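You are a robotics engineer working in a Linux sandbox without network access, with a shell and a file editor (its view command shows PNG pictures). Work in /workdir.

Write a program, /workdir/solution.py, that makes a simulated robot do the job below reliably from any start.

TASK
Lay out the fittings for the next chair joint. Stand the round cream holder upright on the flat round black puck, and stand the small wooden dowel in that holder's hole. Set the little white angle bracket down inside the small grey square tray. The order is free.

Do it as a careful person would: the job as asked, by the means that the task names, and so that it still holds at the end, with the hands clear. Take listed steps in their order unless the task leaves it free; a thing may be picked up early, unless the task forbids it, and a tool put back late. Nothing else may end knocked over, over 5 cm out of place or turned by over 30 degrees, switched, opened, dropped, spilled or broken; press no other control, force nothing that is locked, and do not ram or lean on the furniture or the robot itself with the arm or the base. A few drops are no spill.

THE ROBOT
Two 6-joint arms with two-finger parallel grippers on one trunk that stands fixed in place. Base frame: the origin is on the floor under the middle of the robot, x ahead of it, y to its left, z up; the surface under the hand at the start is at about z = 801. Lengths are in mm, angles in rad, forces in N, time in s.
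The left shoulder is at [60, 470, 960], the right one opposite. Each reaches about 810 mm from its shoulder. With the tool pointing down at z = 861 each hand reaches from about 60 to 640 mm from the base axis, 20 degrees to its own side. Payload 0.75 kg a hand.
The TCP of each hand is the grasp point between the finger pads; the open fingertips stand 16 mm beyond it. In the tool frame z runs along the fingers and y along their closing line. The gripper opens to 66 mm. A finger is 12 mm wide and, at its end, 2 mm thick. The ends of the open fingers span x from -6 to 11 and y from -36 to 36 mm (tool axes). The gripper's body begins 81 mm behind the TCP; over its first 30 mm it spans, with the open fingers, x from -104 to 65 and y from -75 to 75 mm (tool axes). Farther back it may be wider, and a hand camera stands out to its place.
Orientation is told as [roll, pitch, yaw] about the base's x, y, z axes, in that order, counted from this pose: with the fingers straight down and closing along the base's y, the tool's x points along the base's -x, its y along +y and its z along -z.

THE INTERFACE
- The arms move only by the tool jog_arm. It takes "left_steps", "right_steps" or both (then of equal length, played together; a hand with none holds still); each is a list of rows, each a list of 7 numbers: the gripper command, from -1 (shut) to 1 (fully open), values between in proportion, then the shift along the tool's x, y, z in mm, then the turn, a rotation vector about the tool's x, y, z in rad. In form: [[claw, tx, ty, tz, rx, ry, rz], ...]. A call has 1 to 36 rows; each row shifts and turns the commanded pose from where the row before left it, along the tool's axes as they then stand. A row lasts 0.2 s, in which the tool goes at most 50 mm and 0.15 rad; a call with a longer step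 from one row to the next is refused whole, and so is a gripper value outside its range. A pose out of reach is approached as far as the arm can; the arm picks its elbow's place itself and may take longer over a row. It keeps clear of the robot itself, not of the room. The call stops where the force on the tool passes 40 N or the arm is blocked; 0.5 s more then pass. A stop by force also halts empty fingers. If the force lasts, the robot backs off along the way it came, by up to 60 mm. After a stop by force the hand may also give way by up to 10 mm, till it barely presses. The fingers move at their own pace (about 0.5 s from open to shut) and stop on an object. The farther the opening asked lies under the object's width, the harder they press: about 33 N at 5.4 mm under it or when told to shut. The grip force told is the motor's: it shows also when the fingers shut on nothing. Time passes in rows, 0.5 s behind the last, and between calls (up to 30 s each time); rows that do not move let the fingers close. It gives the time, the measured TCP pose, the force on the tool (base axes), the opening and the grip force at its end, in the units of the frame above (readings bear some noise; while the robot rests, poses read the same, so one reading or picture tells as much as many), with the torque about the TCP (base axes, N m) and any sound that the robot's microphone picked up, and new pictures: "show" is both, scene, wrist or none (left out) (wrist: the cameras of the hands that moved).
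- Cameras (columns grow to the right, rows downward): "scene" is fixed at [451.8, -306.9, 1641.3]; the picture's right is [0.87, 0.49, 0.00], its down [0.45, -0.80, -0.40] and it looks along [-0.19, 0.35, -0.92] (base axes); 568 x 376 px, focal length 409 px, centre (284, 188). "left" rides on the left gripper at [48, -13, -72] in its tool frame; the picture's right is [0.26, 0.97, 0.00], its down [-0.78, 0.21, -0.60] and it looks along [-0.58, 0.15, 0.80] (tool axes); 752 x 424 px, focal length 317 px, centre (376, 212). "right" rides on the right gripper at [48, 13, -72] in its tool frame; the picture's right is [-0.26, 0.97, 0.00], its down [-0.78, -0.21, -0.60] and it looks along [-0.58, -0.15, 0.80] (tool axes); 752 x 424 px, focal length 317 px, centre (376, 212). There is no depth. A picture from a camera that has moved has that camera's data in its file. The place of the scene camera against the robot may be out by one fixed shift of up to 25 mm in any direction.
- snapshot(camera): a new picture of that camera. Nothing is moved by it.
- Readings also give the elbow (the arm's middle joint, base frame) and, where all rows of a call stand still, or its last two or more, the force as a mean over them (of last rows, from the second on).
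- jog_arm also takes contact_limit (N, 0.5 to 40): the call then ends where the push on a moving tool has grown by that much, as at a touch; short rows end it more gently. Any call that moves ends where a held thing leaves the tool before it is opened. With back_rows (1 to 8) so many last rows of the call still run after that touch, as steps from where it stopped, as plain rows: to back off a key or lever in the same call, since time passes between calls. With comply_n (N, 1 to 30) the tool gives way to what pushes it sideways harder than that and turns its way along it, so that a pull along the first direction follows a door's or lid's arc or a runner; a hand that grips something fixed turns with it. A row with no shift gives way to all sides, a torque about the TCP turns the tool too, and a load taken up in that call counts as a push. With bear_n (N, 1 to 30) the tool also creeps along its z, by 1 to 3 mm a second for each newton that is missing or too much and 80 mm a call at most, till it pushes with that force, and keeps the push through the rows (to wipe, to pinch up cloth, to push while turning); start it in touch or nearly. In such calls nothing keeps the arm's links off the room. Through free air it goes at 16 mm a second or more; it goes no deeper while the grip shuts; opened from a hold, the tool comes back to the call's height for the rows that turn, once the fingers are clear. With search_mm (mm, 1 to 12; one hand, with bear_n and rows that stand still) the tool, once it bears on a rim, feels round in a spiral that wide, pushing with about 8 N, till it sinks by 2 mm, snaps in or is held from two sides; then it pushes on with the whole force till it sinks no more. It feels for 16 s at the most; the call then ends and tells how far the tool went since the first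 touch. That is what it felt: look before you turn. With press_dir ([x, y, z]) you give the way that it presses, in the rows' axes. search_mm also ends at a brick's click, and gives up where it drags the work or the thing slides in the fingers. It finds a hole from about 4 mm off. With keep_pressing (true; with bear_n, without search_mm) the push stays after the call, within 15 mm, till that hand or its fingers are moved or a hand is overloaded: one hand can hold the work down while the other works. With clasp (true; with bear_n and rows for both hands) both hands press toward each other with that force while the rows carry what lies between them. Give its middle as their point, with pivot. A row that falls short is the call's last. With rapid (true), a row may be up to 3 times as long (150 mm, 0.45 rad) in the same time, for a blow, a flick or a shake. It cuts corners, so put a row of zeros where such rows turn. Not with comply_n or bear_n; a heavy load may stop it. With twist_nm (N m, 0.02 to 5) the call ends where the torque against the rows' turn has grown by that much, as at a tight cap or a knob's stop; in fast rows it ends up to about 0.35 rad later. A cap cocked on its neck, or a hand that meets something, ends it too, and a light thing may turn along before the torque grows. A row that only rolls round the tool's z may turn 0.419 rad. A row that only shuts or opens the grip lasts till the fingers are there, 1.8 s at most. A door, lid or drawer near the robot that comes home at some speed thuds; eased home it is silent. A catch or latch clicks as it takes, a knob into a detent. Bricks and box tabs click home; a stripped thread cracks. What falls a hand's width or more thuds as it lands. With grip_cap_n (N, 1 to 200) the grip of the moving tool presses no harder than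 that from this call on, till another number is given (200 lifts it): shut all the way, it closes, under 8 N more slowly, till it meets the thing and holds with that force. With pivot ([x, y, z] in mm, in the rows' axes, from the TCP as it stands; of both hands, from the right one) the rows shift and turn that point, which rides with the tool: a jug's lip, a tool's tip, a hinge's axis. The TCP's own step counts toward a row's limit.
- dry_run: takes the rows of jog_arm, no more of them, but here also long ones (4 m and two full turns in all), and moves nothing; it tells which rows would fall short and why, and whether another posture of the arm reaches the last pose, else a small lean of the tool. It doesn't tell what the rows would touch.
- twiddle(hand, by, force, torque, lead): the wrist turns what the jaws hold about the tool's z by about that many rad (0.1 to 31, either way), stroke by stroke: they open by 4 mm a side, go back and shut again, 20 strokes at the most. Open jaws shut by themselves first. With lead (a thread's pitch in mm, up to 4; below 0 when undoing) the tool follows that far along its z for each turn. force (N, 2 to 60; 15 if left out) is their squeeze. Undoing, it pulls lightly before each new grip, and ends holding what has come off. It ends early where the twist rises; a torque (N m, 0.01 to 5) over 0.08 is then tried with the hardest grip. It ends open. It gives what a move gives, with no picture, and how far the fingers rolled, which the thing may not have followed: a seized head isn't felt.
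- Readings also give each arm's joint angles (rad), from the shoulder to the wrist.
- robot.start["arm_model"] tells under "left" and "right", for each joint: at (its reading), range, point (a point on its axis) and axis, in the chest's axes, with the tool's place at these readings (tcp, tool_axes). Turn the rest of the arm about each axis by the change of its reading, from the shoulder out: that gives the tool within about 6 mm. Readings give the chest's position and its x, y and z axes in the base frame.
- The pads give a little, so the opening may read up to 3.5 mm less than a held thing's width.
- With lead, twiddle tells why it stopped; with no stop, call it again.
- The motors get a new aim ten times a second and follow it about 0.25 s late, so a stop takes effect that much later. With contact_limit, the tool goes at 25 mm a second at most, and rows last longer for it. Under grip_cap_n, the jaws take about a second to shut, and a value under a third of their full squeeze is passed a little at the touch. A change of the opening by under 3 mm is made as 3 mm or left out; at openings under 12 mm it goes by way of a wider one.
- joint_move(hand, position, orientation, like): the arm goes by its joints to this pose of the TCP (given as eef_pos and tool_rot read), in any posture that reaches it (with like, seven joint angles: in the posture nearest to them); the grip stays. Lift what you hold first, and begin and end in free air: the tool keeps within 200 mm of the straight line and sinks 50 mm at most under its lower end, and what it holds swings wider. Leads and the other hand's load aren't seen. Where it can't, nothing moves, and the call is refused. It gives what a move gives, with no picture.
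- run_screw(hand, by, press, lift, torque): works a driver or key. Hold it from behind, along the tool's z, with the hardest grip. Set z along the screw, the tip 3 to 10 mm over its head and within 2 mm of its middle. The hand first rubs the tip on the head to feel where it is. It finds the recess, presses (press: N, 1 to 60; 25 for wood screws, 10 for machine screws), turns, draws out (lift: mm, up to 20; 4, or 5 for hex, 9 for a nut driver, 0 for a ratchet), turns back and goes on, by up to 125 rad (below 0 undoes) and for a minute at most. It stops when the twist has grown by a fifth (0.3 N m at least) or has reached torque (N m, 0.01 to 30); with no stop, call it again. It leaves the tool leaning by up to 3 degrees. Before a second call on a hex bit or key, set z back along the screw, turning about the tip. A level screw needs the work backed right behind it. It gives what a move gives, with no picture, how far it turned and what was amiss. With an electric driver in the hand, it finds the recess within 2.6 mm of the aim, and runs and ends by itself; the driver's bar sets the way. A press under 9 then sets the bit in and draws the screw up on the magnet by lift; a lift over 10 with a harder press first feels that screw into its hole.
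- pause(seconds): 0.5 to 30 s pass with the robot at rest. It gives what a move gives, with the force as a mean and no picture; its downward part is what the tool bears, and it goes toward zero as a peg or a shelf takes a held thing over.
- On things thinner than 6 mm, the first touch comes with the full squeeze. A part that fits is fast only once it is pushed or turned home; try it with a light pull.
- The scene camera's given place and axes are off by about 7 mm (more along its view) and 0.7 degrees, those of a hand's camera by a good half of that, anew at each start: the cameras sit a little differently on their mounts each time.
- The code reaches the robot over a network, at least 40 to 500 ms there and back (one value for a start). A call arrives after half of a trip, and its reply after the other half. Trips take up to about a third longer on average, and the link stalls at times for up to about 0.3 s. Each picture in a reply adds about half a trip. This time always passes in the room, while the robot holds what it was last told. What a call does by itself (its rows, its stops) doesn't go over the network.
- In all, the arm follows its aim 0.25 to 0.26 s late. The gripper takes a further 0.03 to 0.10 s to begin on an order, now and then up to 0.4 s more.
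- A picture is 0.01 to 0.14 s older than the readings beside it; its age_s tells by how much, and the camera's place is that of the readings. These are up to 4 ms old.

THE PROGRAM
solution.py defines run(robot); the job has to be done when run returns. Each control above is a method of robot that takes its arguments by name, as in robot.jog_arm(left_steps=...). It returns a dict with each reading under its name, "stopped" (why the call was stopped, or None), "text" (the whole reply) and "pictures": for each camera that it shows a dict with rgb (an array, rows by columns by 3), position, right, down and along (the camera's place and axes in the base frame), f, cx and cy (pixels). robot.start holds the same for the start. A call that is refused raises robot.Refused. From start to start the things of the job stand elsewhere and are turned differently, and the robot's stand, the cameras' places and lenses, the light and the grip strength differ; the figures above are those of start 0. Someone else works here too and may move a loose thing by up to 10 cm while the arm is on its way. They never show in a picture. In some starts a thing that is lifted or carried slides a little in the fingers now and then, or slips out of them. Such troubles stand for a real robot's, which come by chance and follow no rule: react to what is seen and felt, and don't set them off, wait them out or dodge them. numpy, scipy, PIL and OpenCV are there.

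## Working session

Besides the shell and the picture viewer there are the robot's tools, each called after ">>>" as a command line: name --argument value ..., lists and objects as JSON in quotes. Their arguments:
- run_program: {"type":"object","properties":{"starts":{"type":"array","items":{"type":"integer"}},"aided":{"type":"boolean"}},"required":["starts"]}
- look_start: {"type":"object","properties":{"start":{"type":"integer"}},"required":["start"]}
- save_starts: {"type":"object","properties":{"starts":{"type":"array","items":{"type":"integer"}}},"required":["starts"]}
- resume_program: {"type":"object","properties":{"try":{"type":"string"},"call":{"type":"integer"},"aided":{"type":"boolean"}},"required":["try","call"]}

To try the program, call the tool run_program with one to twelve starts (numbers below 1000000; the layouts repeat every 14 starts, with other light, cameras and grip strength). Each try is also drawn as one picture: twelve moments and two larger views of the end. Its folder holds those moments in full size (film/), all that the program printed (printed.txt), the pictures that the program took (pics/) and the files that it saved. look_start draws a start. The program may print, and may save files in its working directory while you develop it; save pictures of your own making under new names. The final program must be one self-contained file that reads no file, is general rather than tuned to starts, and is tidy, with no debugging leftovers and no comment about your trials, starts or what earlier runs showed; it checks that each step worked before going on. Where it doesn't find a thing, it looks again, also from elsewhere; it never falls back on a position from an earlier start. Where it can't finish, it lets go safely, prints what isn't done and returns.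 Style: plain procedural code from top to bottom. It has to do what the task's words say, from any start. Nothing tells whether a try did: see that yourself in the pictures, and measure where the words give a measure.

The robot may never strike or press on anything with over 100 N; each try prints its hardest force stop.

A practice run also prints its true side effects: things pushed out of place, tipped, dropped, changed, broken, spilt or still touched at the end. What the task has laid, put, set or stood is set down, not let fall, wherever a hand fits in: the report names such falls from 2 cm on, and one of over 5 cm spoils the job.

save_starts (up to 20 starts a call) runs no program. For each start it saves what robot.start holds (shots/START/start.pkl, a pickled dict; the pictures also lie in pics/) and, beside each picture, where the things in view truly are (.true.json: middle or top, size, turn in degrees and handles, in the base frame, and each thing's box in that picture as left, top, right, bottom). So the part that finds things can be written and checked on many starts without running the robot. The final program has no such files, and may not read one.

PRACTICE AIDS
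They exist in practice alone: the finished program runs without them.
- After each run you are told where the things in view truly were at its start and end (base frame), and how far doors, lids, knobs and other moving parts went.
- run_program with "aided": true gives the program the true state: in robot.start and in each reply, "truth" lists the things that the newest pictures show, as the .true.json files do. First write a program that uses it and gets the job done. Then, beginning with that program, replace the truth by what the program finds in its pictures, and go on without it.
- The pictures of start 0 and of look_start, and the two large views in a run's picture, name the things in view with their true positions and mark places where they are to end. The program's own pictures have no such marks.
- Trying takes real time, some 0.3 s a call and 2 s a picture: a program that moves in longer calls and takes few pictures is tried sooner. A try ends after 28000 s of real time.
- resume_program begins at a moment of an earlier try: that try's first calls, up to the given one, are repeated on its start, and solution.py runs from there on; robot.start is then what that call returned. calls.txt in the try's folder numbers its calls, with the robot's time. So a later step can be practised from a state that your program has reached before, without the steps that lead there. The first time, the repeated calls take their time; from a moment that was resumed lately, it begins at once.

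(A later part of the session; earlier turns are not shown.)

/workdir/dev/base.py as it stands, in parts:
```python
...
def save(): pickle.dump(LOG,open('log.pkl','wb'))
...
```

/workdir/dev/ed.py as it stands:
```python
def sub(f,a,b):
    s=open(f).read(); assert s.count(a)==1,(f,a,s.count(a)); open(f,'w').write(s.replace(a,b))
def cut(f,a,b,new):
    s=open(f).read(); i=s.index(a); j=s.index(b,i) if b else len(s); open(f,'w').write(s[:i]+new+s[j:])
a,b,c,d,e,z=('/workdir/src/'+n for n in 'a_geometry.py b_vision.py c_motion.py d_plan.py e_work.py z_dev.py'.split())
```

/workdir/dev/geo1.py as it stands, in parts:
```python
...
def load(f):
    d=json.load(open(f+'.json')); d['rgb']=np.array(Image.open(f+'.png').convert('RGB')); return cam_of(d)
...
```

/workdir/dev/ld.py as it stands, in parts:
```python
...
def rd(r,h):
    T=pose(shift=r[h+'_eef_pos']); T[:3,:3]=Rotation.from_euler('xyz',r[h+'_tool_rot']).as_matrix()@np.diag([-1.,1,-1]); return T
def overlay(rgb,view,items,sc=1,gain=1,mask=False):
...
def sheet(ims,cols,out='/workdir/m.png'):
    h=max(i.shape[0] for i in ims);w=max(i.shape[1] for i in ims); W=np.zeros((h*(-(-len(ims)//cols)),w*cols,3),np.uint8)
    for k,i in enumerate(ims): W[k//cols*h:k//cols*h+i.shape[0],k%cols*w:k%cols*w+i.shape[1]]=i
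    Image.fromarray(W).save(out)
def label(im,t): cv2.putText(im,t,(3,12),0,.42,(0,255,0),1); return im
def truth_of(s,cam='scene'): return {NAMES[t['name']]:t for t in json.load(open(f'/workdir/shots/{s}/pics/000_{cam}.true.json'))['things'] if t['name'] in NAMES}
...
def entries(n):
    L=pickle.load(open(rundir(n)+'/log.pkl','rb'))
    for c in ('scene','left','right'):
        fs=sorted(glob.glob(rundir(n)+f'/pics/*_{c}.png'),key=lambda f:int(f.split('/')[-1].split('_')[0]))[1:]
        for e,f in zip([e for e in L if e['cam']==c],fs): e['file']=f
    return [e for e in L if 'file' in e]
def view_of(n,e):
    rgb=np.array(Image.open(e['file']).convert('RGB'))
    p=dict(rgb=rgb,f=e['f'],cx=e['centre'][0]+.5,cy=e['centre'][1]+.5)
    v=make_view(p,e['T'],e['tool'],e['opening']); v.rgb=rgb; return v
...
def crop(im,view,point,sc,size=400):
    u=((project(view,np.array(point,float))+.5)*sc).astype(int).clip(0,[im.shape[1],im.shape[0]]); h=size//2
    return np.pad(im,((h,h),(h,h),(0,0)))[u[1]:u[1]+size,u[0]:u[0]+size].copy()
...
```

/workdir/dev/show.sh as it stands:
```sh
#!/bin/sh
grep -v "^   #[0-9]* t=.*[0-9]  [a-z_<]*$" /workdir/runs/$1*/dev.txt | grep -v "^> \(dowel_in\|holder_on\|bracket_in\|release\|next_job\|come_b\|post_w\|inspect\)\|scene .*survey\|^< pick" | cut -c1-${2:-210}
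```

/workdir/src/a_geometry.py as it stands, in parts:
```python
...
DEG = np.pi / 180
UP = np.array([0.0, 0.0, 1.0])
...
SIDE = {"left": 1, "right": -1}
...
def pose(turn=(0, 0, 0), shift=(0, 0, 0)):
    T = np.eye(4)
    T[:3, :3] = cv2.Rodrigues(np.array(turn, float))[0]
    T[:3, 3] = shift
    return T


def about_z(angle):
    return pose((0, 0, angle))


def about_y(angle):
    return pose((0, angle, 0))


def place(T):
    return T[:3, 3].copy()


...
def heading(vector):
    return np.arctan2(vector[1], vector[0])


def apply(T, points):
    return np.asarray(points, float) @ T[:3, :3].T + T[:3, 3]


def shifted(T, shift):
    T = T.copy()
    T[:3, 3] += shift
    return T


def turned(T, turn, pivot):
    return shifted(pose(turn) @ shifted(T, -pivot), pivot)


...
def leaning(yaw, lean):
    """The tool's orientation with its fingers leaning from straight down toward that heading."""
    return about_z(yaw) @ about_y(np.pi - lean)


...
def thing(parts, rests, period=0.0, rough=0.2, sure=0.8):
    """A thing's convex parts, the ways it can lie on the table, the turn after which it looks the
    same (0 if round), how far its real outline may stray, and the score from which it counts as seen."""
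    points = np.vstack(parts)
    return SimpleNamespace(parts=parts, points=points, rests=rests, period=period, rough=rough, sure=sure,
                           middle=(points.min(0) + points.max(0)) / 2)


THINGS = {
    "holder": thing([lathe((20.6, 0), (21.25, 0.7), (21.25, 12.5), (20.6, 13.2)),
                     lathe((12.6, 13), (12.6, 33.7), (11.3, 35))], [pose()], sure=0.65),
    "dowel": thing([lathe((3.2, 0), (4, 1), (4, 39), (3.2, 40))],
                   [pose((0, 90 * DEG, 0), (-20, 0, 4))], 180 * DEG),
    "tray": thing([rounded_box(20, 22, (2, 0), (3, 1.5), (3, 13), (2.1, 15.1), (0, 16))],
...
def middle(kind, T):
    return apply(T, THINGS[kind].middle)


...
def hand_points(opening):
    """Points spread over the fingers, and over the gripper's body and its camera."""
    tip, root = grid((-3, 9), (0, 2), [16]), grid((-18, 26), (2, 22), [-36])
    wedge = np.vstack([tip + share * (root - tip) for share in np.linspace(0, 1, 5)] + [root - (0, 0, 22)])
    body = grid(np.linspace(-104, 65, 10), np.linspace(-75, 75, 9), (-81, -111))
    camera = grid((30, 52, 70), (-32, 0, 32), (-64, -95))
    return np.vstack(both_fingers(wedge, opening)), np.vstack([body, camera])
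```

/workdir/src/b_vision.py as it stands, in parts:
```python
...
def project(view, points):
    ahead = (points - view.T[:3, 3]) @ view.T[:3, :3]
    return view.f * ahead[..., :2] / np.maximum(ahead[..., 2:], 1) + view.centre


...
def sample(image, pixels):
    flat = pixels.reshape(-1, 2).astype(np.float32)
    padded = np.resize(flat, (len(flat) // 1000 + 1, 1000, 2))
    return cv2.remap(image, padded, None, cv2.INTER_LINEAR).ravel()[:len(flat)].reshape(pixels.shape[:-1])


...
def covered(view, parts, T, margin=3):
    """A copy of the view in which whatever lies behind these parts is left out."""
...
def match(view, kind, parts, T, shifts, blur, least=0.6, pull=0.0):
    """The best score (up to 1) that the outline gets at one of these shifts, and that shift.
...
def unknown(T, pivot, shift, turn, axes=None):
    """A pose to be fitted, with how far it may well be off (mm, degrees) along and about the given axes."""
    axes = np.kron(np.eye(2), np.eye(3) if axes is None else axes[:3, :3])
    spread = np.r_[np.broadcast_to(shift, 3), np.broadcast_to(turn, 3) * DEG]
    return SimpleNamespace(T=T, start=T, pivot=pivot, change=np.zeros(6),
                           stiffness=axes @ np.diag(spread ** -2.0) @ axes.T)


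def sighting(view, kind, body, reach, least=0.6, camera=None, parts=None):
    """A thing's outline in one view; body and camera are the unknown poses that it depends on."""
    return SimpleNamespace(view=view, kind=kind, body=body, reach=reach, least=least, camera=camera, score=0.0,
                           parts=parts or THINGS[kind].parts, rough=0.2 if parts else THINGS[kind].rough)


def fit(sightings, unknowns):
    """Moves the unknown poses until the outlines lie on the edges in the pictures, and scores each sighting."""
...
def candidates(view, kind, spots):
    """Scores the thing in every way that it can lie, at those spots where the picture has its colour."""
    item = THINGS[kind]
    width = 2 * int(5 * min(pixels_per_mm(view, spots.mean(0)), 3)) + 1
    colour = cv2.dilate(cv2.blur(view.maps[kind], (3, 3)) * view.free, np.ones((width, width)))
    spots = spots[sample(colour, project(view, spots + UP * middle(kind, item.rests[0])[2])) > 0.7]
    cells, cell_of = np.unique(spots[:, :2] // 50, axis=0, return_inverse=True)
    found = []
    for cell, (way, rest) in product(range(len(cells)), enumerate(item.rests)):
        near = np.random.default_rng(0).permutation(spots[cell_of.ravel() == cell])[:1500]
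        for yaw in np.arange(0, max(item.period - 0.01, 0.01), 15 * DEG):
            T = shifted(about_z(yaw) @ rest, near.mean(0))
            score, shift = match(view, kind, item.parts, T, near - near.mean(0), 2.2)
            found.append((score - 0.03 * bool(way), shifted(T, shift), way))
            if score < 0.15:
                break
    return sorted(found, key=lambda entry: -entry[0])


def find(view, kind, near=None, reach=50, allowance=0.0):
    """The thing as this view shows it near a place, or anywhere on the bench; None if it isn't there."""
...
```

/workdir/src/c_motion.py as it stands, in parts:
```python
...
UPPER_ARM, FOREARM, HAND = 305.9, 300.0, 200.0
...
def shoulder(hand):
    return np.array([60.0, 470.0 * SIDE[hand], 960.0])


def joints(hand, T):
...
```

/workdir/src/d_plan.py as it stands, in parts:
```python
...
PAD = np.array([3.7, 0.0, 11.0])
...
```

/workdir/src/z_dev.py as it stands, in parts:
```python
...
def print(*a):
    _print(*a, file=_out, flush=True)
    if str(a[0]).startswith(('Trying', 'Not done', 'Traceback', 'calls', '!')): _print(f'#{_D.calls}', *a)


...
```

View /workdir/m.png

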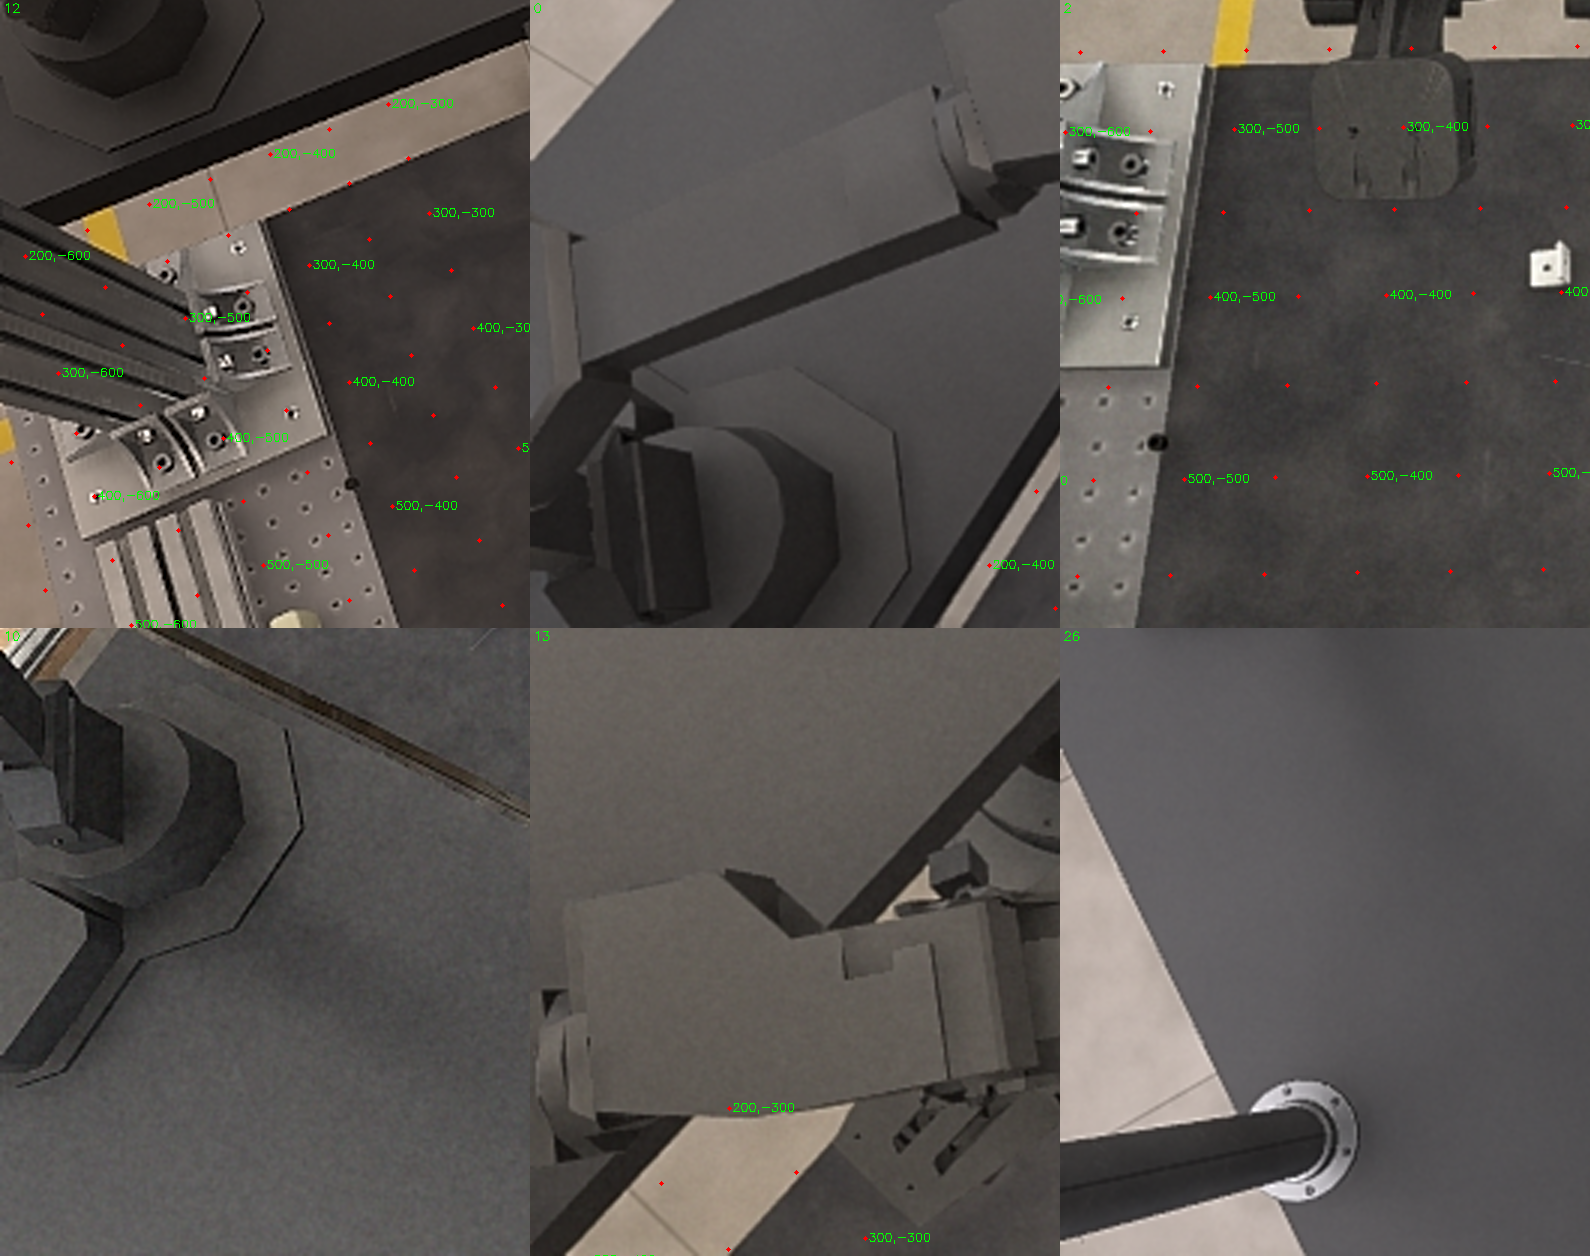

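```bash
cd /workdir/dev; cat > d6.py <<'E'
from ld import *
rows=[]
for run in sorted(glob.glob('../runs/01[45]_*')):
    L=pickle.load(open(run+'/log.pkl','rb'))
    for h in SIDE:
        for e in L:
            r=e['reply']; q=joints(h,rd(r,h)); rows.append([q[2],q[4],norm(r[h+'_contact_force']),h=='left'])
rows=np.array(rows)
for lo in np.arange(.3,2.0,.1):
    m=(rows[:,0]>=lo)&(rows[:,0]<lo+.1)
    if m.any(): print(round(lo,1),m.sum(),np.percentile(rows[m,2],[50,90,100]))
cams=[];things=[]
for s in range(60):
    r=pickle.load(open(f'../shots/{s}/start.pkl','rb')); cams.append(r['pictures']['scene']['position'])
    things.append([t['centre'] for t in truth_of(s%14).values()])
cams=np.array(cams); print(np.percentile(cams,[0,10,50,90,100],axis=0))
from scipy.spatial import ConvexHull
for x,y,z,yaw in [(255,420,1085,0),(215,330,1085,40),(150,280,1085,60),(100,260,1085,80),(60,250,1085,90),(60,250,1020,90),(130,260,1020,70),(20,250,1020,100)]:
    n=0
    for h in SIDE:
        T=shifted(leaning(-SIDE[h]*yaw*DEG,0),(x,y*SIDE[h],z)); q=joints(h,T)
        elbow=apply(pose(shift=shoulder(h))@about_z(q[0])@about_y(q[1]),UP*UPPER_ARM); wrist=place(T)+UP*200
        P=np.vstack([apply(T,np.vstack(hand_points(66))),np.linspace(shoulder(h),elbow,10),np.linspace(elbow,wrist,10),np.linspace(wrist,place(T),10)]); R=np.r_[np.full(len(P)-30,20),np.full(30,55)]
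        for c,ts in zip(cams,things):
            for t in ts:
                ray=np.linspace(t,c,120); n+=(norm(ray[:,None]-P,axis=2)<R).any()
    print(x,y,z,yaw,n,q)
E
python3 d6.py; cd ..; python3 - <<'E'
import re,glob,numpy as np
for f in sorted(glob.glob('runs/015_*/dev.txt')):
    best=[]
    for l in open(f):
        m=re.match(r'\s+#(\d+) t=\d+ (\w) +\d+ p \[(.*?)\] F \[(.*?)\] w \S+ +(\S+)',l)
        if m: F=np.array(m[4].split(),float); best.append((round(np.linalg.norm(F)),m[2],m[3],m[5]))
    print(f[5:16],sorted(best)[-2:])
E
```

```text
0.4 6 [31.75 32.91 32.91]
0.5 4 [19.74 29.3  29.3 ]
0.6 14 [25.13 33.27 35.18]
0.7 23 [27.54 30.81 31.34]
0.8 40 [17.79 25.9  28.01]
0.9 71 [10.47 23.49 26.55]
1.0 107 [ 8.86 22.09 25.71]
1.1 112 [ 5.84 18.72 24.34]
1.2 115 [ 5.52 15.88 22.35]
1.3 142 [ 7.8  16.48 19.48]
1.4 117 [ 8.15 16.85 20.26]
1.5 44 [ 5.89  9.89 14.22]
1.6 90 [ 4.51 12.11 16.57]
1.7 737 [ 2.73  9.35 16.4 ]
1.8 31 [ 7.23 12.41 15.82]
1.9 18 [ 8.95 11.79 12.42]
[[-110.3  -399.8  1455.6 ]
 [ 124.63 -246.61 1642.74]
 [ 456.8   -59.6  1673.55]
 [ 633.96  147.47 1987.98]
 [ 725.2   250.8  2058.6 ]]
255 420 1085 0 0 [ 0.25 -0.32  1.78 -0.    1.69  0.25]
215 330 1085 40 4 [ 0.73 -0.3   1.76 -0.    1.68  0.04]
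150 280 1085 60 4 [ 1.13 -0.29  1.76 -0.    1.68  0.08]
100 260 1085 80 6 [ 1.38 -0.28  1.75  0.    1.67 -0.01]
60 250 1085 90 5 [ 1.57 -0.26  1.73  0.    1.67 -0.  ]
60 250 1020 90 5 [ 1.57 -0.26  1.95  0.    1.45  0.  ]
130 260 1020 70 6 [ 1.25 -0.25  1.94 -0.    1.45  0.03]
20 250 1020 100 4 [ 1.75 -0.24  1.94 -0.    1.45  0.01]
015_start10 [(29, 'l', '588.   89.7 962.9', 'move<travel<park'), (29, 'l', '620.   34.9 853.3', 'move<put')]
015_start11 [(24, 'r', '524.2 -74.6 859.1', 'move<put'), (27, 'r', '522.9 -73.3 856.7', 'move<put')]
015_start12 [(31, 'r', '608.5 -29.9 855.8', 'move<put'), (33, 'r', '610.5 -35.  862. ', 'move<put')]
015_start13 [(26, 'l', '534.   85.6 875. ', 'move<put'), (26, 'r', '377.1 -54.4 956.7', 'travel<inspect<next_job')]
015_start14 [(22, 'r', ' 573.2 -174.   874. ', 'travel<come_beside<put'), (25, 'r', '402.6 -57.8 965.8', 'move<travel<park')]
015_start15 [(29, 'l', '573.6   5.6 858.9', 'move<put'), (30, 'l', '573.3  -4.6 858. ', 'move<put')]
015_start16 [(29, 'r', '528.3 -32.7 865.1', 'move<put'), (32, 'r', '520.7 -37.  862.4', 'move<put')]
015_start17 [(37, 'r', '631.9 -38.4 864.4', 'move<put'), (39, 'r', '623.9 -44.6 853.1', 'move<put')]
015_start18 [(27, 'r', '445.9   6.3 846.4', 'move<put'), (29, 'l', '562.2  79.7 963. ', 'move<travel<park')]
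015_start7/ [(25, 'l', '518.1  18.3 864.1', 'move<put'), (27, 'l', '513.6  23.9 869.2', 'move<put')]
015_start8/ [(26, 'r', '422.7   5.6 858.2', 'move<pick'), (26, 'r', '582.  -66.1 874.7', 'move<put')]
015_start9/ [(28, 'l', '551.3  -0.2 860.8', 'move<put'), (30, 'l', '547.5   4.  858.3', 'move<put')]
```

```bash
cd /workdir; dev/show.sh 015_start7 230 | awk '/next_job = bracket/{f=1} f' | grep -v "^  fit.*watch" | head -42; echo; dev/show.sh 015_start8 230 | grep -B6 "Trying"; dev/show.sh 015_start10 230 | grep -B7 "Trying"
```

```text
< next_job = bracket
> pick bracket
  find #181 right bracket 1.0s 0.99 way 0 [ 363.2 -191.5  808.4] tilt [-1.3  0.9  0. ] true [ 357. -186.  812.] err [ 6.2 -5.5 -3.6] spot<approach<pick
  fit #184 bracket 0.02 | [0. 0. 0.][0. 0. 0.] refine<pick
       bracket [ 364.9 -189.1  808.7] true [ 350. -116.  812.] err [ 14.9 -73.1  -3.3]
Trying again: the bracket has moved.
  find #193 left holder 0.1s 0.88 way 0 [519.6  22.  831.5] tilt [-0.7 -0.7  0. ] true [519.  21. 833.] err [ 0.6  1.  -1.5] spot<inspect<next_job
< dowel_in_holder = True
< holder_on_puck = True
  find #199 right tray 0.3s 0.99 way 0 [ 418.9 -145.5  809.6] tilt [-0.7 -0.8 -0. ] true [ 417. -141.  809.] err [ 1.9 -4.5  0.6] spot<inspect<next_job
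  find #199 right bracket 1.0s 0.75 way 1 [ 393.  -150.7  851.6] tilt [ 1.7 -4.   0. ] true [ 350. -116.  812.] err [ 43.  -34.7  39.6] bracket_in_tray<next_job
< bracket_in_tray = False
< next_job = bracket
> pick bracket
  find #202 right bracket 0.7s 0.99 way 0 [ 355.5 -121.2  809.5] tilt [-0.9  1.2  0. ] true [ 350. -116.  812.] err [ 5.5 -5.2 -2.5] spot<approach<pick
  fit #205 bracket 0.98 | [-2.5  0.5  0.2][ 0.3 -0.7  0.6] refine<pick
       bracket [ 355.1 -119.3  810.2] true [ 350. -116.  812.] err [ 5.1 -3.3 -1.8]
  fit #208 bracket 0.98 | [-1.7  0.9  0.9][-0.4 -0.7  0.1] refine<pick
       bracket [ 352.6 -118.7  811.1] true [ 350. -116.  812.] err [ 2.6 -2.7 -0.9]
   #215 lower [ 359.1 -111.7  829.4] 1.0/12.8 0.4/11.2 0.2/9.5 1.5/6.5 1.0/4.7 1.2/2.0 1.5/-0.7 F [-5.2, -5.9, 4.3] pick
> put right bracket
  fit #222 bracket 0.99 | [-0.1 -0.2  2. ][-0.3 -0.1 -0.1] come_beside<put
       bracket [ 332.2 -160.6  858.3] true [ 330. -158.  859.] err [ 2.2 -2.6 -0.7]
  find #222 right tray 0.4s 0.85 way 0 [ 430.9 -146.6  797.7] tilt [ 3.3 -7.8  0. ] true [ 417. -141.  809.] err [ 13.9  -5.6 -11.3] spot<come_beside<put
       bracket [ 419.9 -148.8  819.7] true [ 421. -146.  819.] err [-1.1 -2.8  0.7]
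       tray [ 421.2 -151.3  785. ] true [ 418. -141.  809.] err [  3.2 -10.3 -24. ]
       bracket [ 419.9 -148.8  819.7] true [ 421. -146.  819.] err [-1.1 -2.8  0.7]
       tray [ 421.3 -151.4  784.9] true [ 418. -141.  809.] err [  3.3 -10.4 -24.1]
   #233 lower [ 430.3 -147.   800.8] 3.0/34.4 2.8/34.4 2.5/34.2 1.7/34.2 1.2/34.0 0.7/34.0 0.3/33.8 0.5/33.6 0.6/33.5 F [4.3, 8.0, 13.8] put
       bracket [ 420.9 -151.6  819.9] true [ 422. -149.  819.] err [-1.1 -2.6  0.9]
       tray [ 421.7 -154.3  784.6] true [ 418. -143.  809.] err [  3.7 -11.3 -24.4]
       bracket [ 420.9 -151.6  819.9] true [ 422. -149.  819.] err [-1.1 -2.6  0.9]
       tray [ 421.8 -154.4  784.1] true [ 418. -143.  809.] err [  3.8 -11.4 -24.9]
   #244 lower [ 430.9 -150.3  799.7] 3.3/35.7 3.5/34.9 3.0/34.7 2.3/34.8 1.6/34.9 1.0/34.7 0.5/34.5 0.3/34.4 0.3/34.4 F [2.6, 7.9, 13.3] put
       bracket [ 421.6 -154.6  819.7] true [ 423. -152.  819.] err [-1.4 -2.6  0.7]
       tray [ 420.3 -153.5  784.8] true [ 419. -146.  809.] err [  1.3  -7.5 -24.2]
       bracket [ 421.6 -154.6  819.7] true [ 423. -152.  819.] err [-1.4 -2.6  0.7]
       tray [ 420.3 -153.5  785. ] true [ 419. -146.  809.] err [  1.3  -7.5 -24. ]
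   #254 lower [ 429.7 -149.2  800.1] 2.1/34.3 1.9/34.9 1.6/34.9 0.7/34.8 0.2/34.7 0.4/34.5 0.9/34.3 1.4/34.1 F [-1.0, -3.1, 15.0] put
       bracket [ 420.4 -151.6  819.7] true [ 421. -149.  818.] err [-0.6 -2.6  1.7]
       tray [ 420.6 -152.5  785.1] true [ 418. -145.  809.] err [  2.6  -7.5 -23.9]
       bracket [ 420.4 -151.6  819.7] true [ 421. -149.  818.] err [-0.6 -2.6  1.7]

< bracket_in_tray = False
< next_job = bracket
> pick bracket
  find #167 right bracket 0.6s 0.95 way 0 [348.5 -76.6 809.6] tilt [-1.5  1.7 -0. ] true [347. -75. 812.] err [ 1.5 -1.6 -2.4] spot<approach<pick
  fit #170 bracket -0.00 | [0. 0. 0.][0. 0. 0.] refine<pick
       bracket [351.5 -73.9 811.1] true [376. -14. 812.] err [-24.5 -59.9  -0.9]
Trying again: the bracket has moved.
< dowel_in_holder = True
< holder_on_puck = True
  find #253 right tray 0.5s 0.98 way 0 [ 390.9 -264.5  808.8] tilt [-1.2 -0.7 -0. ] true [ 389. -259.  809.] err [ 1.9 -5.5 -0.2] spot<inspect<next_job
  find #253 right bracket 1.3s NONE bracket_in_tray<next_job
< bracket_in_tray = False
< next_job = bracket
> pick bracket
Trying again: no grip brings the bracket to the tray.
```

```bash
cd /workdir; dev/show.sh 015_start11 230 | grep -B6 "Trying"; dev/show.sh 015_start18 230 | grep -B6 "Trying"; python3 - <<'E'
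import glob
from PIL import Image
fs=[]
for r,ids in (('015_start7',(222,224,225,226)),('015_start11',range(196,200)),('015_start18',range(194,199))):
    for i in ids: fs+=[f for f in sorted(glob.glob(f'runs/{r}/o_{i:03d}_*'))]
print(fs)
W=Image.new('RGB',(1500,1500))
for k,f in enumerate(fs[:9]): W.paste(Image.open(f),(500*(k%3),500*(k//3)))
W.save('m.png')
E
```

```text
  fit #199 bracket 0.90 #199 tray -0.18 | [-0.2  0.5  0.3][0.4 0.  0.2] [0. 0. 0.][0. 0. 0.] [0. 0. 0.][0. 0. 0.] watch<put
       bracket [429.3 -82.6 836.5] true [427. -82. 839.] err [ 2.3 -0.6 -2.5]
       tray [428.7 -83.5 805.6] true [414. -89. 809.] err [14.7  5.5 -3.4]
  fit #199 bracket 0.90 #199 tray -0.18 | [-0.2  0.5  0.3][0.4 0.  0.2] [0. 0. 0.][0. 0. 0.] [0. 0. 0.][0. 0. 0.] watch<put
       bracket [429.3 -82.6 836.5] true [427. -82. 839.] err [ 2.3 -0.6 -2.5]
       tray [428.7 -83.5 805.6] true [414. -89. 809.] err [14.7  5.5 -3.4]
Trying again: the tray has moved.
--
  fit #258 bracket 0.91 #258 tray 0.39 | [-0.  -0.1  0.3][-0.2  0.1 -0.1] [-5.4 -4.4 -5.2][-0.1 -0.2 -1.7] [0. 0. 0.][0. 0. 0.] watch<put
       bracket [431.1 -82.5 835.2] true [429. -81. 839.] err [ 2.1 -1.5 -3.8]
       tray [425.5 -87.1 797.6] true [414. -89. 809.] err [ 11.5   1.9 -11.4]
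  fit #258 bracket 0.91 #258 tray 0.39 | [-0.  -0.1  0.3][-0.2  0.1 -0.1] [-5.4 -4.3 -5.3][-0.1 -0.2 -1.8] [0. 0. 0.][0. 0. 0.] watch<put
       bracket [431.1 -82.5 835.3] true [429. -81. 839.] err [ 2.1 -1.5 -3.7]
       tray [425.5 -87.1 797.5] true [414. -89. 809.] err [ 11.5   1.9 -11.5]
Trying again: the tray has moved.
  fit #198 bracket 0.95 #198 tray -0.14 | [-0.1 -0.  -0. ][ 0.1 -0.2  0. ] [0. 0. 0.][0. 0. 0.] [0. 0. 0.][0. 0. 0.] watch<put
       bracket [450.   -2.5 830. ] true [449.  -3. 832.] err [ 1.   0.5 -2. ]
       tray [448.9  -2.7 796.7] true [439. -18. 809.] err [  9.9  15.3 -12.3]
  fit #198 bracket 0.95 #198 tray -0.14 | [-0.1 -0.1 -0. ][ 0.1 -0.2  0. ] [0. 0. 0.][0. 0. 0.] [0. 0. 0.][0. 0. 0.] watch<put
       bracket [450.   -2.5 830. ] true [449.  -3. 832.] err [ 1.   0.5 -2. ]
       tray [448.9  -2.7 796.7] true [439. -18. 809.] err [  9.9  15.3 -12.3]
Trying again: the tray has moved.
--
  fit #267 bracket 0.89 #267 tray -0.09 | [-0.  -0.  -0.1][ 0.1 -0.2  0.1] [0. 0. 0.][0. 0. 0.] [0. 0. 0.][0. 0. 0.] watch<put
       bracket [444.9  -3.2 831.9] true [444.  -3. 834.] err [ 0.9 -0.2 -2.1]
       tray [445.8  -4.1 799.2] true [439. -18. 809.] err [ 6.8 13.9 -9.8]
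  fit #267 bracket 0.89 #267 tray -0.09 | [-0.  -0.  -0.1][ 0.1 -0.3  0.1] [0. 0. 0.][0. 0. 0.] [0. 0. 0.][0. 0. 0.] watch<put
       bracket [444.9  -3.2 831.9] true [444.  -3. 834.] err [ 0.9 -0.2 -2.1]
       tray [445.8  -4.1 799.2] true [439. -18. 809.] err [ 6.8 13.9 -9.8]
Trying again: the tray has moved.
['runs/015_start7/o_222_038.png', 'runs/015_start7/o_222_039.png', 'runs/015_start7/o_224_040.png', 'runs/015_start11/o_197_031.png', 'runs/015_start11/o_197_032.png', 'runs/015_start11/o_199_033.png', 'runs/015_start18/o_196_034.png', 'runs/015_start18/o_196_035.png', 'runs/015_start18/o_198_036.png']
```

View /workdir/m.png

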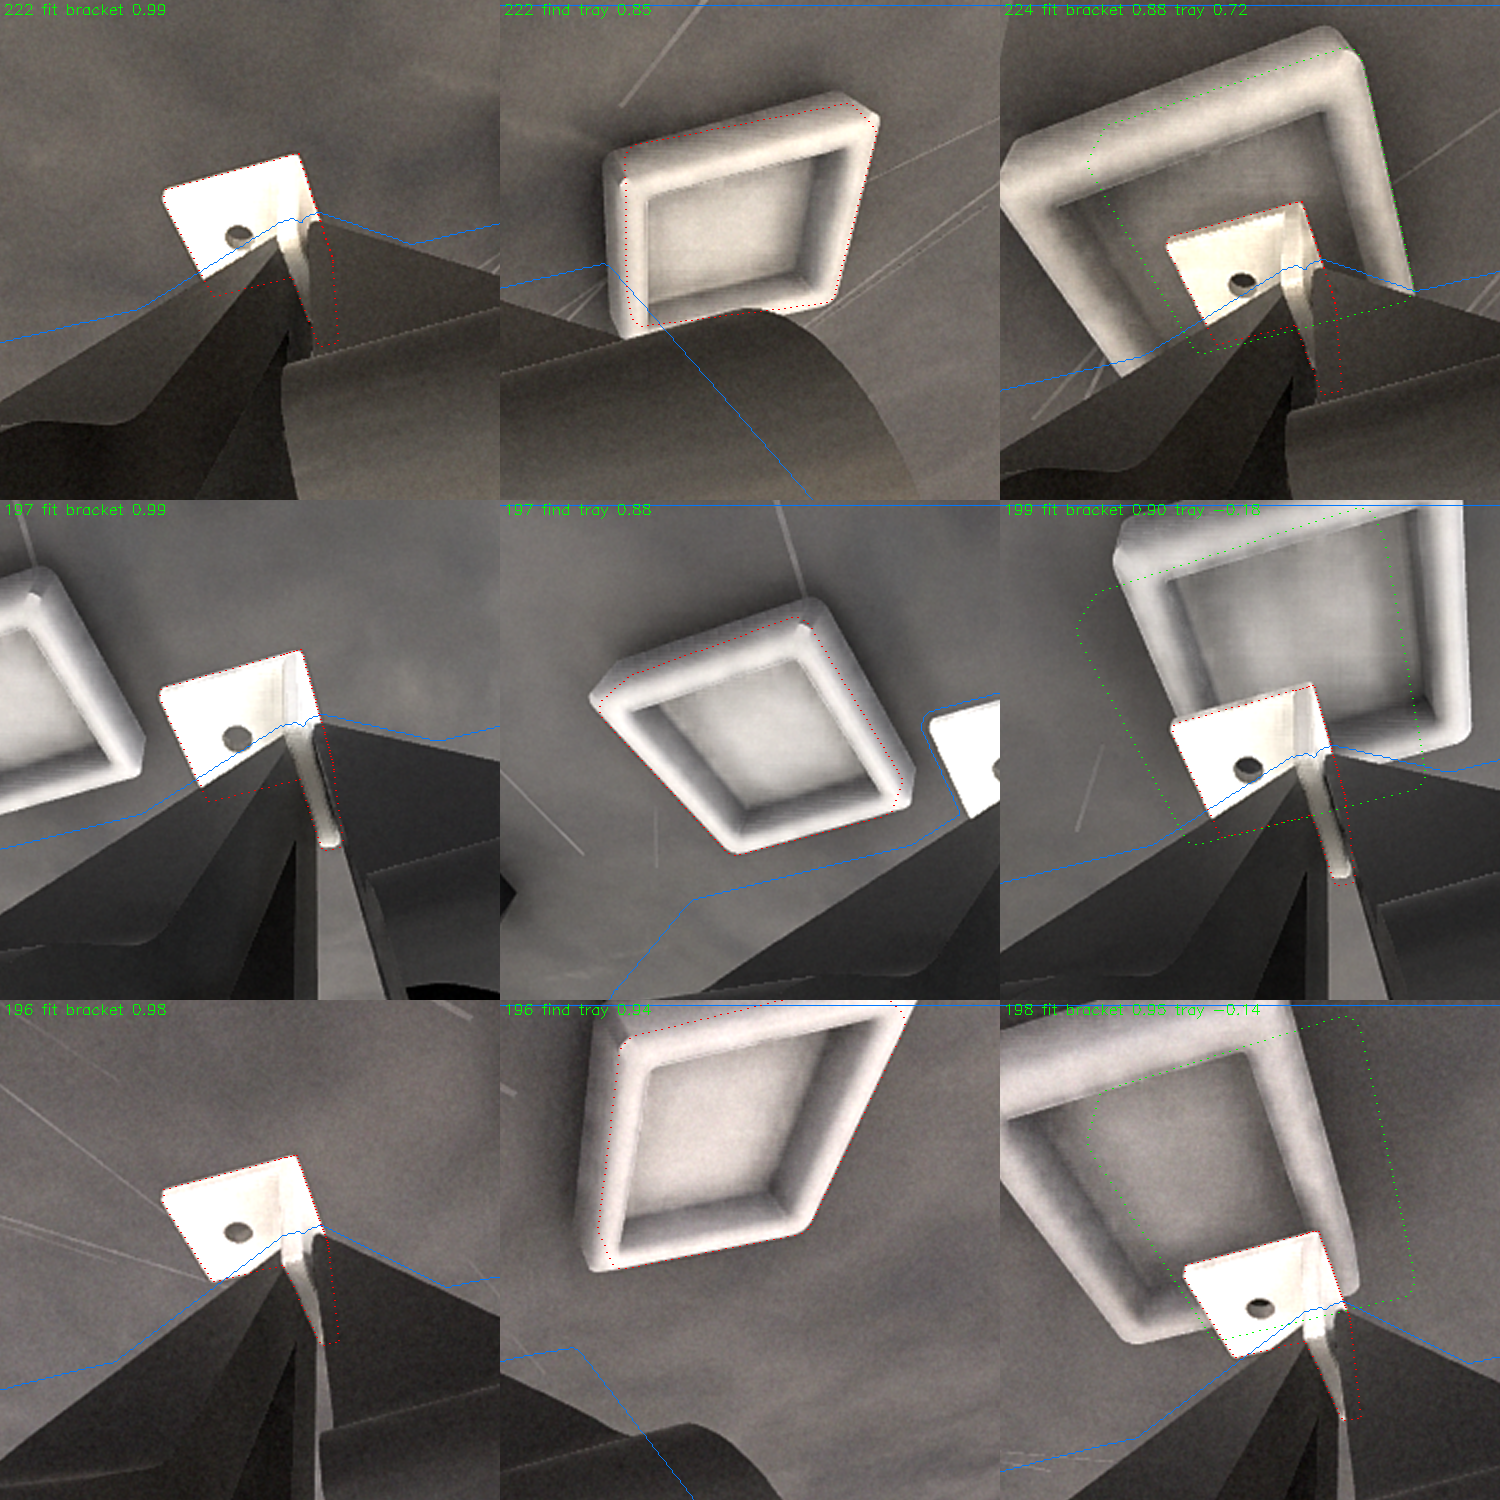

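```bash
cd /workdir/dev; python3 - <<'E'
from ed import *
sub(b,'''    spots = spots[sample(colour, project(view, spots + UP * middle(kind, item.rests[0])[2])) > 0.7]''','''    spots = spots[sample(colour, project(view, spots + apply(item.rests[0], item.parts[0].mean(0)))) > 0.7]''')
E
cat > d8.py <<'E'
from ld import *
def rim(x,y,*profile):
    ends=[np.array([[sx*(x+r),sy*(y+r),z] for r,z in profile]) for sx,sy in ((1,-1),(1,1),(-1,1),(-1,-1))]
    return [np.vstack([ends[i-1],ends[i]]) for i in (1,2,3,0)]
old=THINGS['tray']
models={'old':old,
 'a':thing(rim(20,22,(-2.8,14),(-2.1,15.1),(0,16),(2.1,15.1),(2.8,14)),[pose()],180*DEG,rough=.4,sure=.4),
 'b':thing(rim(20,22,(-3,13),(-2.1,15.1),(0,16),(2.1,15.1),(3,13)),[pose()],180*DEG,rough=.4,sure=.4),
 'c':thing(rim(20,22,(-3,11),(-3,13),(-2.1,15.1),(0,16),(2.1,15.1),(3,13),(3,11)),[pose()],180*DEG,rough=.4,sure=.4)}
res={k:[] for k in models}; ims=[]
for run in sorted(glob.glob('../runs/01[45]_*')):
    run=run.split('/')[-1]; n=0
    for e in entries(run):
        if e['cam']!='scene' and e['arms'][e['cam']]['holds']=='bracket' and 'come_beside' in e['who'] and 'tray' in e['truth'] and n<2:
            n+=1; v=view_of(run,e); T=e['tool']; held=unknown(T@e['arms'][e['cam']]['grip'],apply(T,PAD),(2.5,.4,2.5),(.7,4,.7),T); fit([sighting(v,'bracket',held,9,.4)],[held])
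            eb=middle('bracket',held.T)-e['truth']['bracket']['centre']; v=covered(v,THINGS['bracket'].parts,held.T); out=[]
            for k,m in models.items():
                THINGS['tray']=m; f=find(v,'tray',place(e['at']['tray']))
                if not f: out.append('none'); continue
                L=turned(f.T,-f.tilt,place(T)); d=place(L)+UP*8-e['truth']['tray']['centre']-eb; dy=np.angle(np.exp(2j*(heading(L[:,0])-e['truth']['tray']['yaw']*DEG)))/2/DEG
                res[k].append([f.score,norm(d[:2]),d[2],norm(f.tilt)/DEG,abs(dy)]); out.append(f"{k} {f.score:.2f} {d.round(0)} t{norm(f.tilt)/DEG:.1f} y{dy:.0f}")
                if k=='b': c=middle('tray',f.T); ims.append(label(crop(overlay(v.rgb,v,[(m.parts,f.T,(255,0,0))],sc=2),v,c,2,300),f'{run} {f.score:.2f}'))
            print(run[4:],e['call'],*out,sep=' | ')
for k in res: print(k,np.percentile(res[k],[0,50,100],axis=0).T.round(2).tolist())
sheet(ims[:20],5)
E
python3 d8.py
```

```text
start1 | 297 | old 0.96 [0. 0. 2.] t2.9 y1 | a 0.93 [ 0. -0.  3.] t2.5 y1 | b 0.89 [ 1. -0.  3.] t2.0 y1 | c 0.86 [1. 1. 1.] t2.6 y1
start2 | 205 | old 0.91 [  1.  12. -10.] t7.9 y-5 | a 0.89 [-1. -2.  3.] t1.3 y-1 | b 0.87 [-1. -3.  3.] t1.7 y-0 | c 0.84 [-1. -4.  4.] t2.6 y-0
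start3 | 318 | old 0.94 [ 3. -6.  2.] t2.9 y-3 | a 0.91 [ 3. -8.  6.] t4.3 y-2 | b 0.90 [ 4. -8.  6.] t4.6 y-2 | c 0.87 [ 5. -7.  4.] t4.6 y-2
start4 | 183 | old 0.89 [ 16.  19. -13.] t0.9 y89 | a 0.93 [ 0. -1.  1.] t0.4 y-0 | b 0.90 [ 1. -1.  1.] t0.5 y-0 | c 0.79 [ 1. -1. -0.] t1.3 y-0
start5 | 214 | old 0.96 [-1.  1.  2.] t3.1 y3 | a 0.93 [-1.  1.  3.] t3.3 y3 | b 0.91 [-1.  1.  3.] t2.9 y3 | c 0.85 [0. 1. 5.] t2.1 y3
start6 | 196 | old 0.97 [-5.  5.  1.] t2.8 y5 | a 0.93 [-7.  5.  0.] t3.3 y5 | b 0.89 [-3. -4.  4.] t7.5 y-81 | c 0.84 [-6.  5.  0.] t2.8 y6
start10 | 210 | old 0.98 [ 2. -0.  2.] t2.0 y3 | a 0.95 [ 3. -0.  3.] t2.1 y3 | b 0.91 [ 2. -1.  4.] t2.1 y3 | c 0.87 [ 2. -1.  3.] t2.5 y4
start11 | 197 | old 0.87 [14.  5.  3.] t5.1 y8 | a 0.93 [-1.  4.  1.] t3.0 y4 | b 0.90 [-1.  3.  2.] t2.3 y5 | c 0.86 [1. 3. 3.] t1.6 y5
start11 | 256 | old 0.89 [13.  4.  3.] t4.5 y7 | a 0.93 [-1.  3.  3.] t2.6 y4 | b 0.90 [ 0. -0.  4.] t0.5 y6 | c 0.86 [1. 1. 4.] t0.4 y5
start14 | 333 | old 0.98 [2. 1. 3.] t5.0 y4 | a 0.93 [ 1. -0.  5.] t4.1 y4 | b 0.90 [ 2. -0.  5.] t4.3 y4 | c 0.89 [ 2. -1.  3.] t4.5 y4
start15 | 363 | old 0.96 [ 9.  4. -5.] t5.0 y-86 | a 0.93 [-3. -0.  4.] t3.9 y0 | b 0.91 [-3. -1.  2.] t3.3 y1 | c 0.87 [-3. -1.  2.] t3.4 y1
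start16 | 451 | old 0.90 [-1. -2.  2.] t1.5 y-0 | a 0.88 [-2. -3.  4.] t1.9 y0 | b 0.86 [-1. -4.  6.] t3.2 y1 | c 0.81 [-1. -4.  5.] t3.3 y1
start17 | 470 | old 0.90 [  8.  13. -10.] t3.0 y85 | a 0.93 [-6.  4.  7.] t7.7 y83 | b 0.89 [-5.  4.  7.] t7.8 y83 | c 0.79 [ 3. -1.  4.] t2.2 y-2
start18 | 193 | old 0.89 [24. 13. -2.] t9.4 y2 | a 0.92 [ 0. -1.  2.] t0.6 y-1 | b 0.90 [ 0. -1.  2.] t0.5 y-1 | c 0.78 [5. 1. 0.] t1.8 y-0
start18 | 196 | old 0.95 [  9.  15. -10.] t0.8 y-1 | a 0.93 [ 1. -0.  2.] t0.4 y-1 | b 0.91 [0. 0. 5.] t1.1 y-1 | c 0.83 [1. 1. 3.] t1.0 y-1
start7 | 222 | old 0.85 [  1.  -8. -24.] t8.6 y-1 | a 0.80 [-2. -1. -0.] t2.2 y1 | b 0.82 [-1. -0.  1.] t1.4 y0 | c 0.80 [-3. -5. -9.] t5.8 y-0
start7 | 443 | none | a 0.73 [-2. -1. -2.] t2.9 y1 | b 0.73 [-2. -4. -6.] t5.1 y1 | c 0.77 [-2. -4. -7.] t5.1 y0
start8 | 208 | old 0.96 [ 2. -4.  2.] t1.0 y-2 | a 0.91 [ 0. -4.  3.] t1.2 y-2 | b 0.89 [ 1. -4.  3.] t0.8 y-2 | c 0.82 [ 0. -3. -1.] t1.1 y-3
start9 | 187 | old 0.88 [ 8. 11. -3.] t2.1 y5 | a 0.93 [-1.  4.  3.] t1.6 y5 | b 0.89 [-1.  3.  2.] t1.4 y5 | c 0.84 [-1.  4.  3.] t1.5 y5
old [[0.85, 0.93, 0.98], [0.51, 8.94, 27.09], [-23.53, 1.04, 3.43], [0.82, 2.95, 9.37], [0.4, 3.33, 88.68]]
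a [[0.73, 0.93, 0.95], [0.28, 2.72, 8.65], [-1.53, 2.82, 7.08], [0.35, 2.53, 7.7], [0.0, 1.91, 82.93]]
b [[0.73, 0.9, 0.91], [0.19, 3.08, 8.89], [-6.06, 3.32, 7.19], [0.46, 2.09, 7.78], [0.01, 1.62, 83.29]]
c [[0.77, 0.84, 0.89], [0.71, 2.94, 8.38], [-8.91, 2.73, 5.42], [0.43, 2.48, 5.83], [0.01, 1.71, 5.96]]
```

View /workdir/m.png

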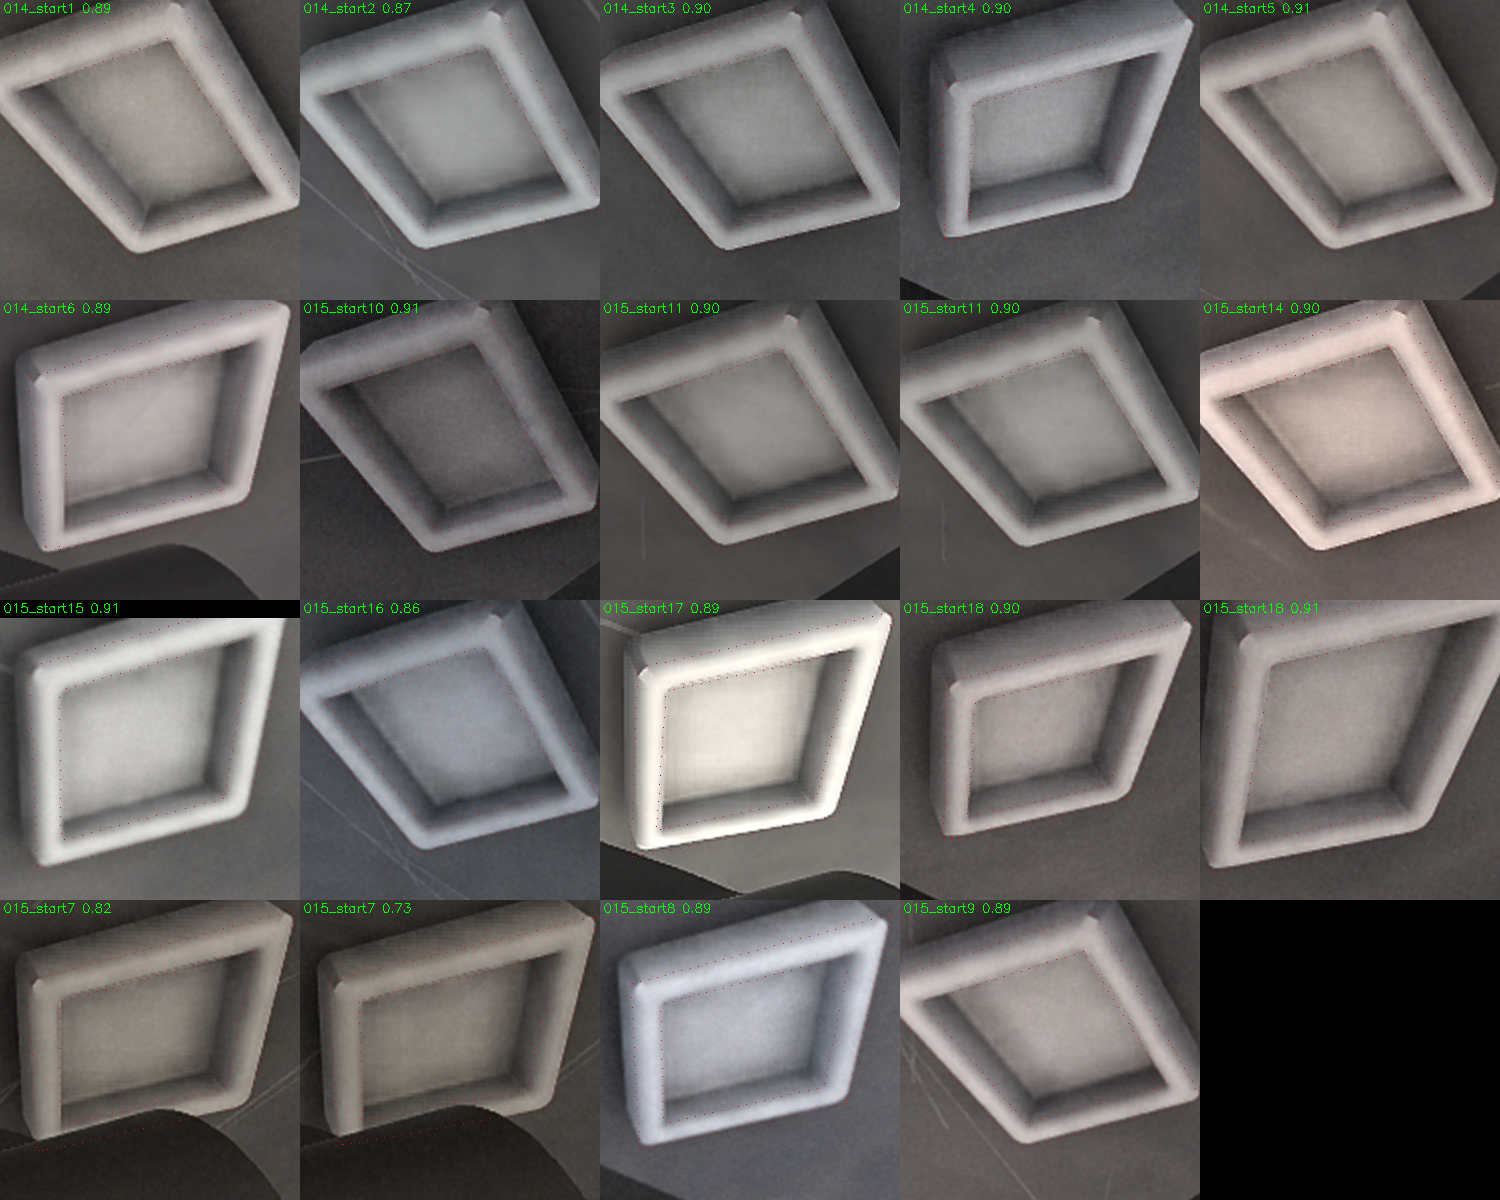

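```bash
cd /workdir/dev; cat > d9.py <<'E'
from ld import *
ims=[]
def first(run,f): return [e for e in entries(run) if e['cam']!='scene' and f(e)][0]
for run,cam,lo,hi in (('015_start7','right',0,3),('015_start7','left',5,8),('015_start7','left',23,26),('015_start8','right',23,28),('015_start8','right',30,50),('015_start8','right',60,70)):
    try: e=first(run,lambda e:e['cam']==cam and lo<e['opening']<hi)
    except IndexError: continue
    v=view_of(run,e); ims.append(label(overlay(v.rgb,v,[],gain=1.5,mask=True),f"{cam} {e['opening']}"))
sheet(ims,2)
E
python3 d9.py
```

```text
(no output)
```

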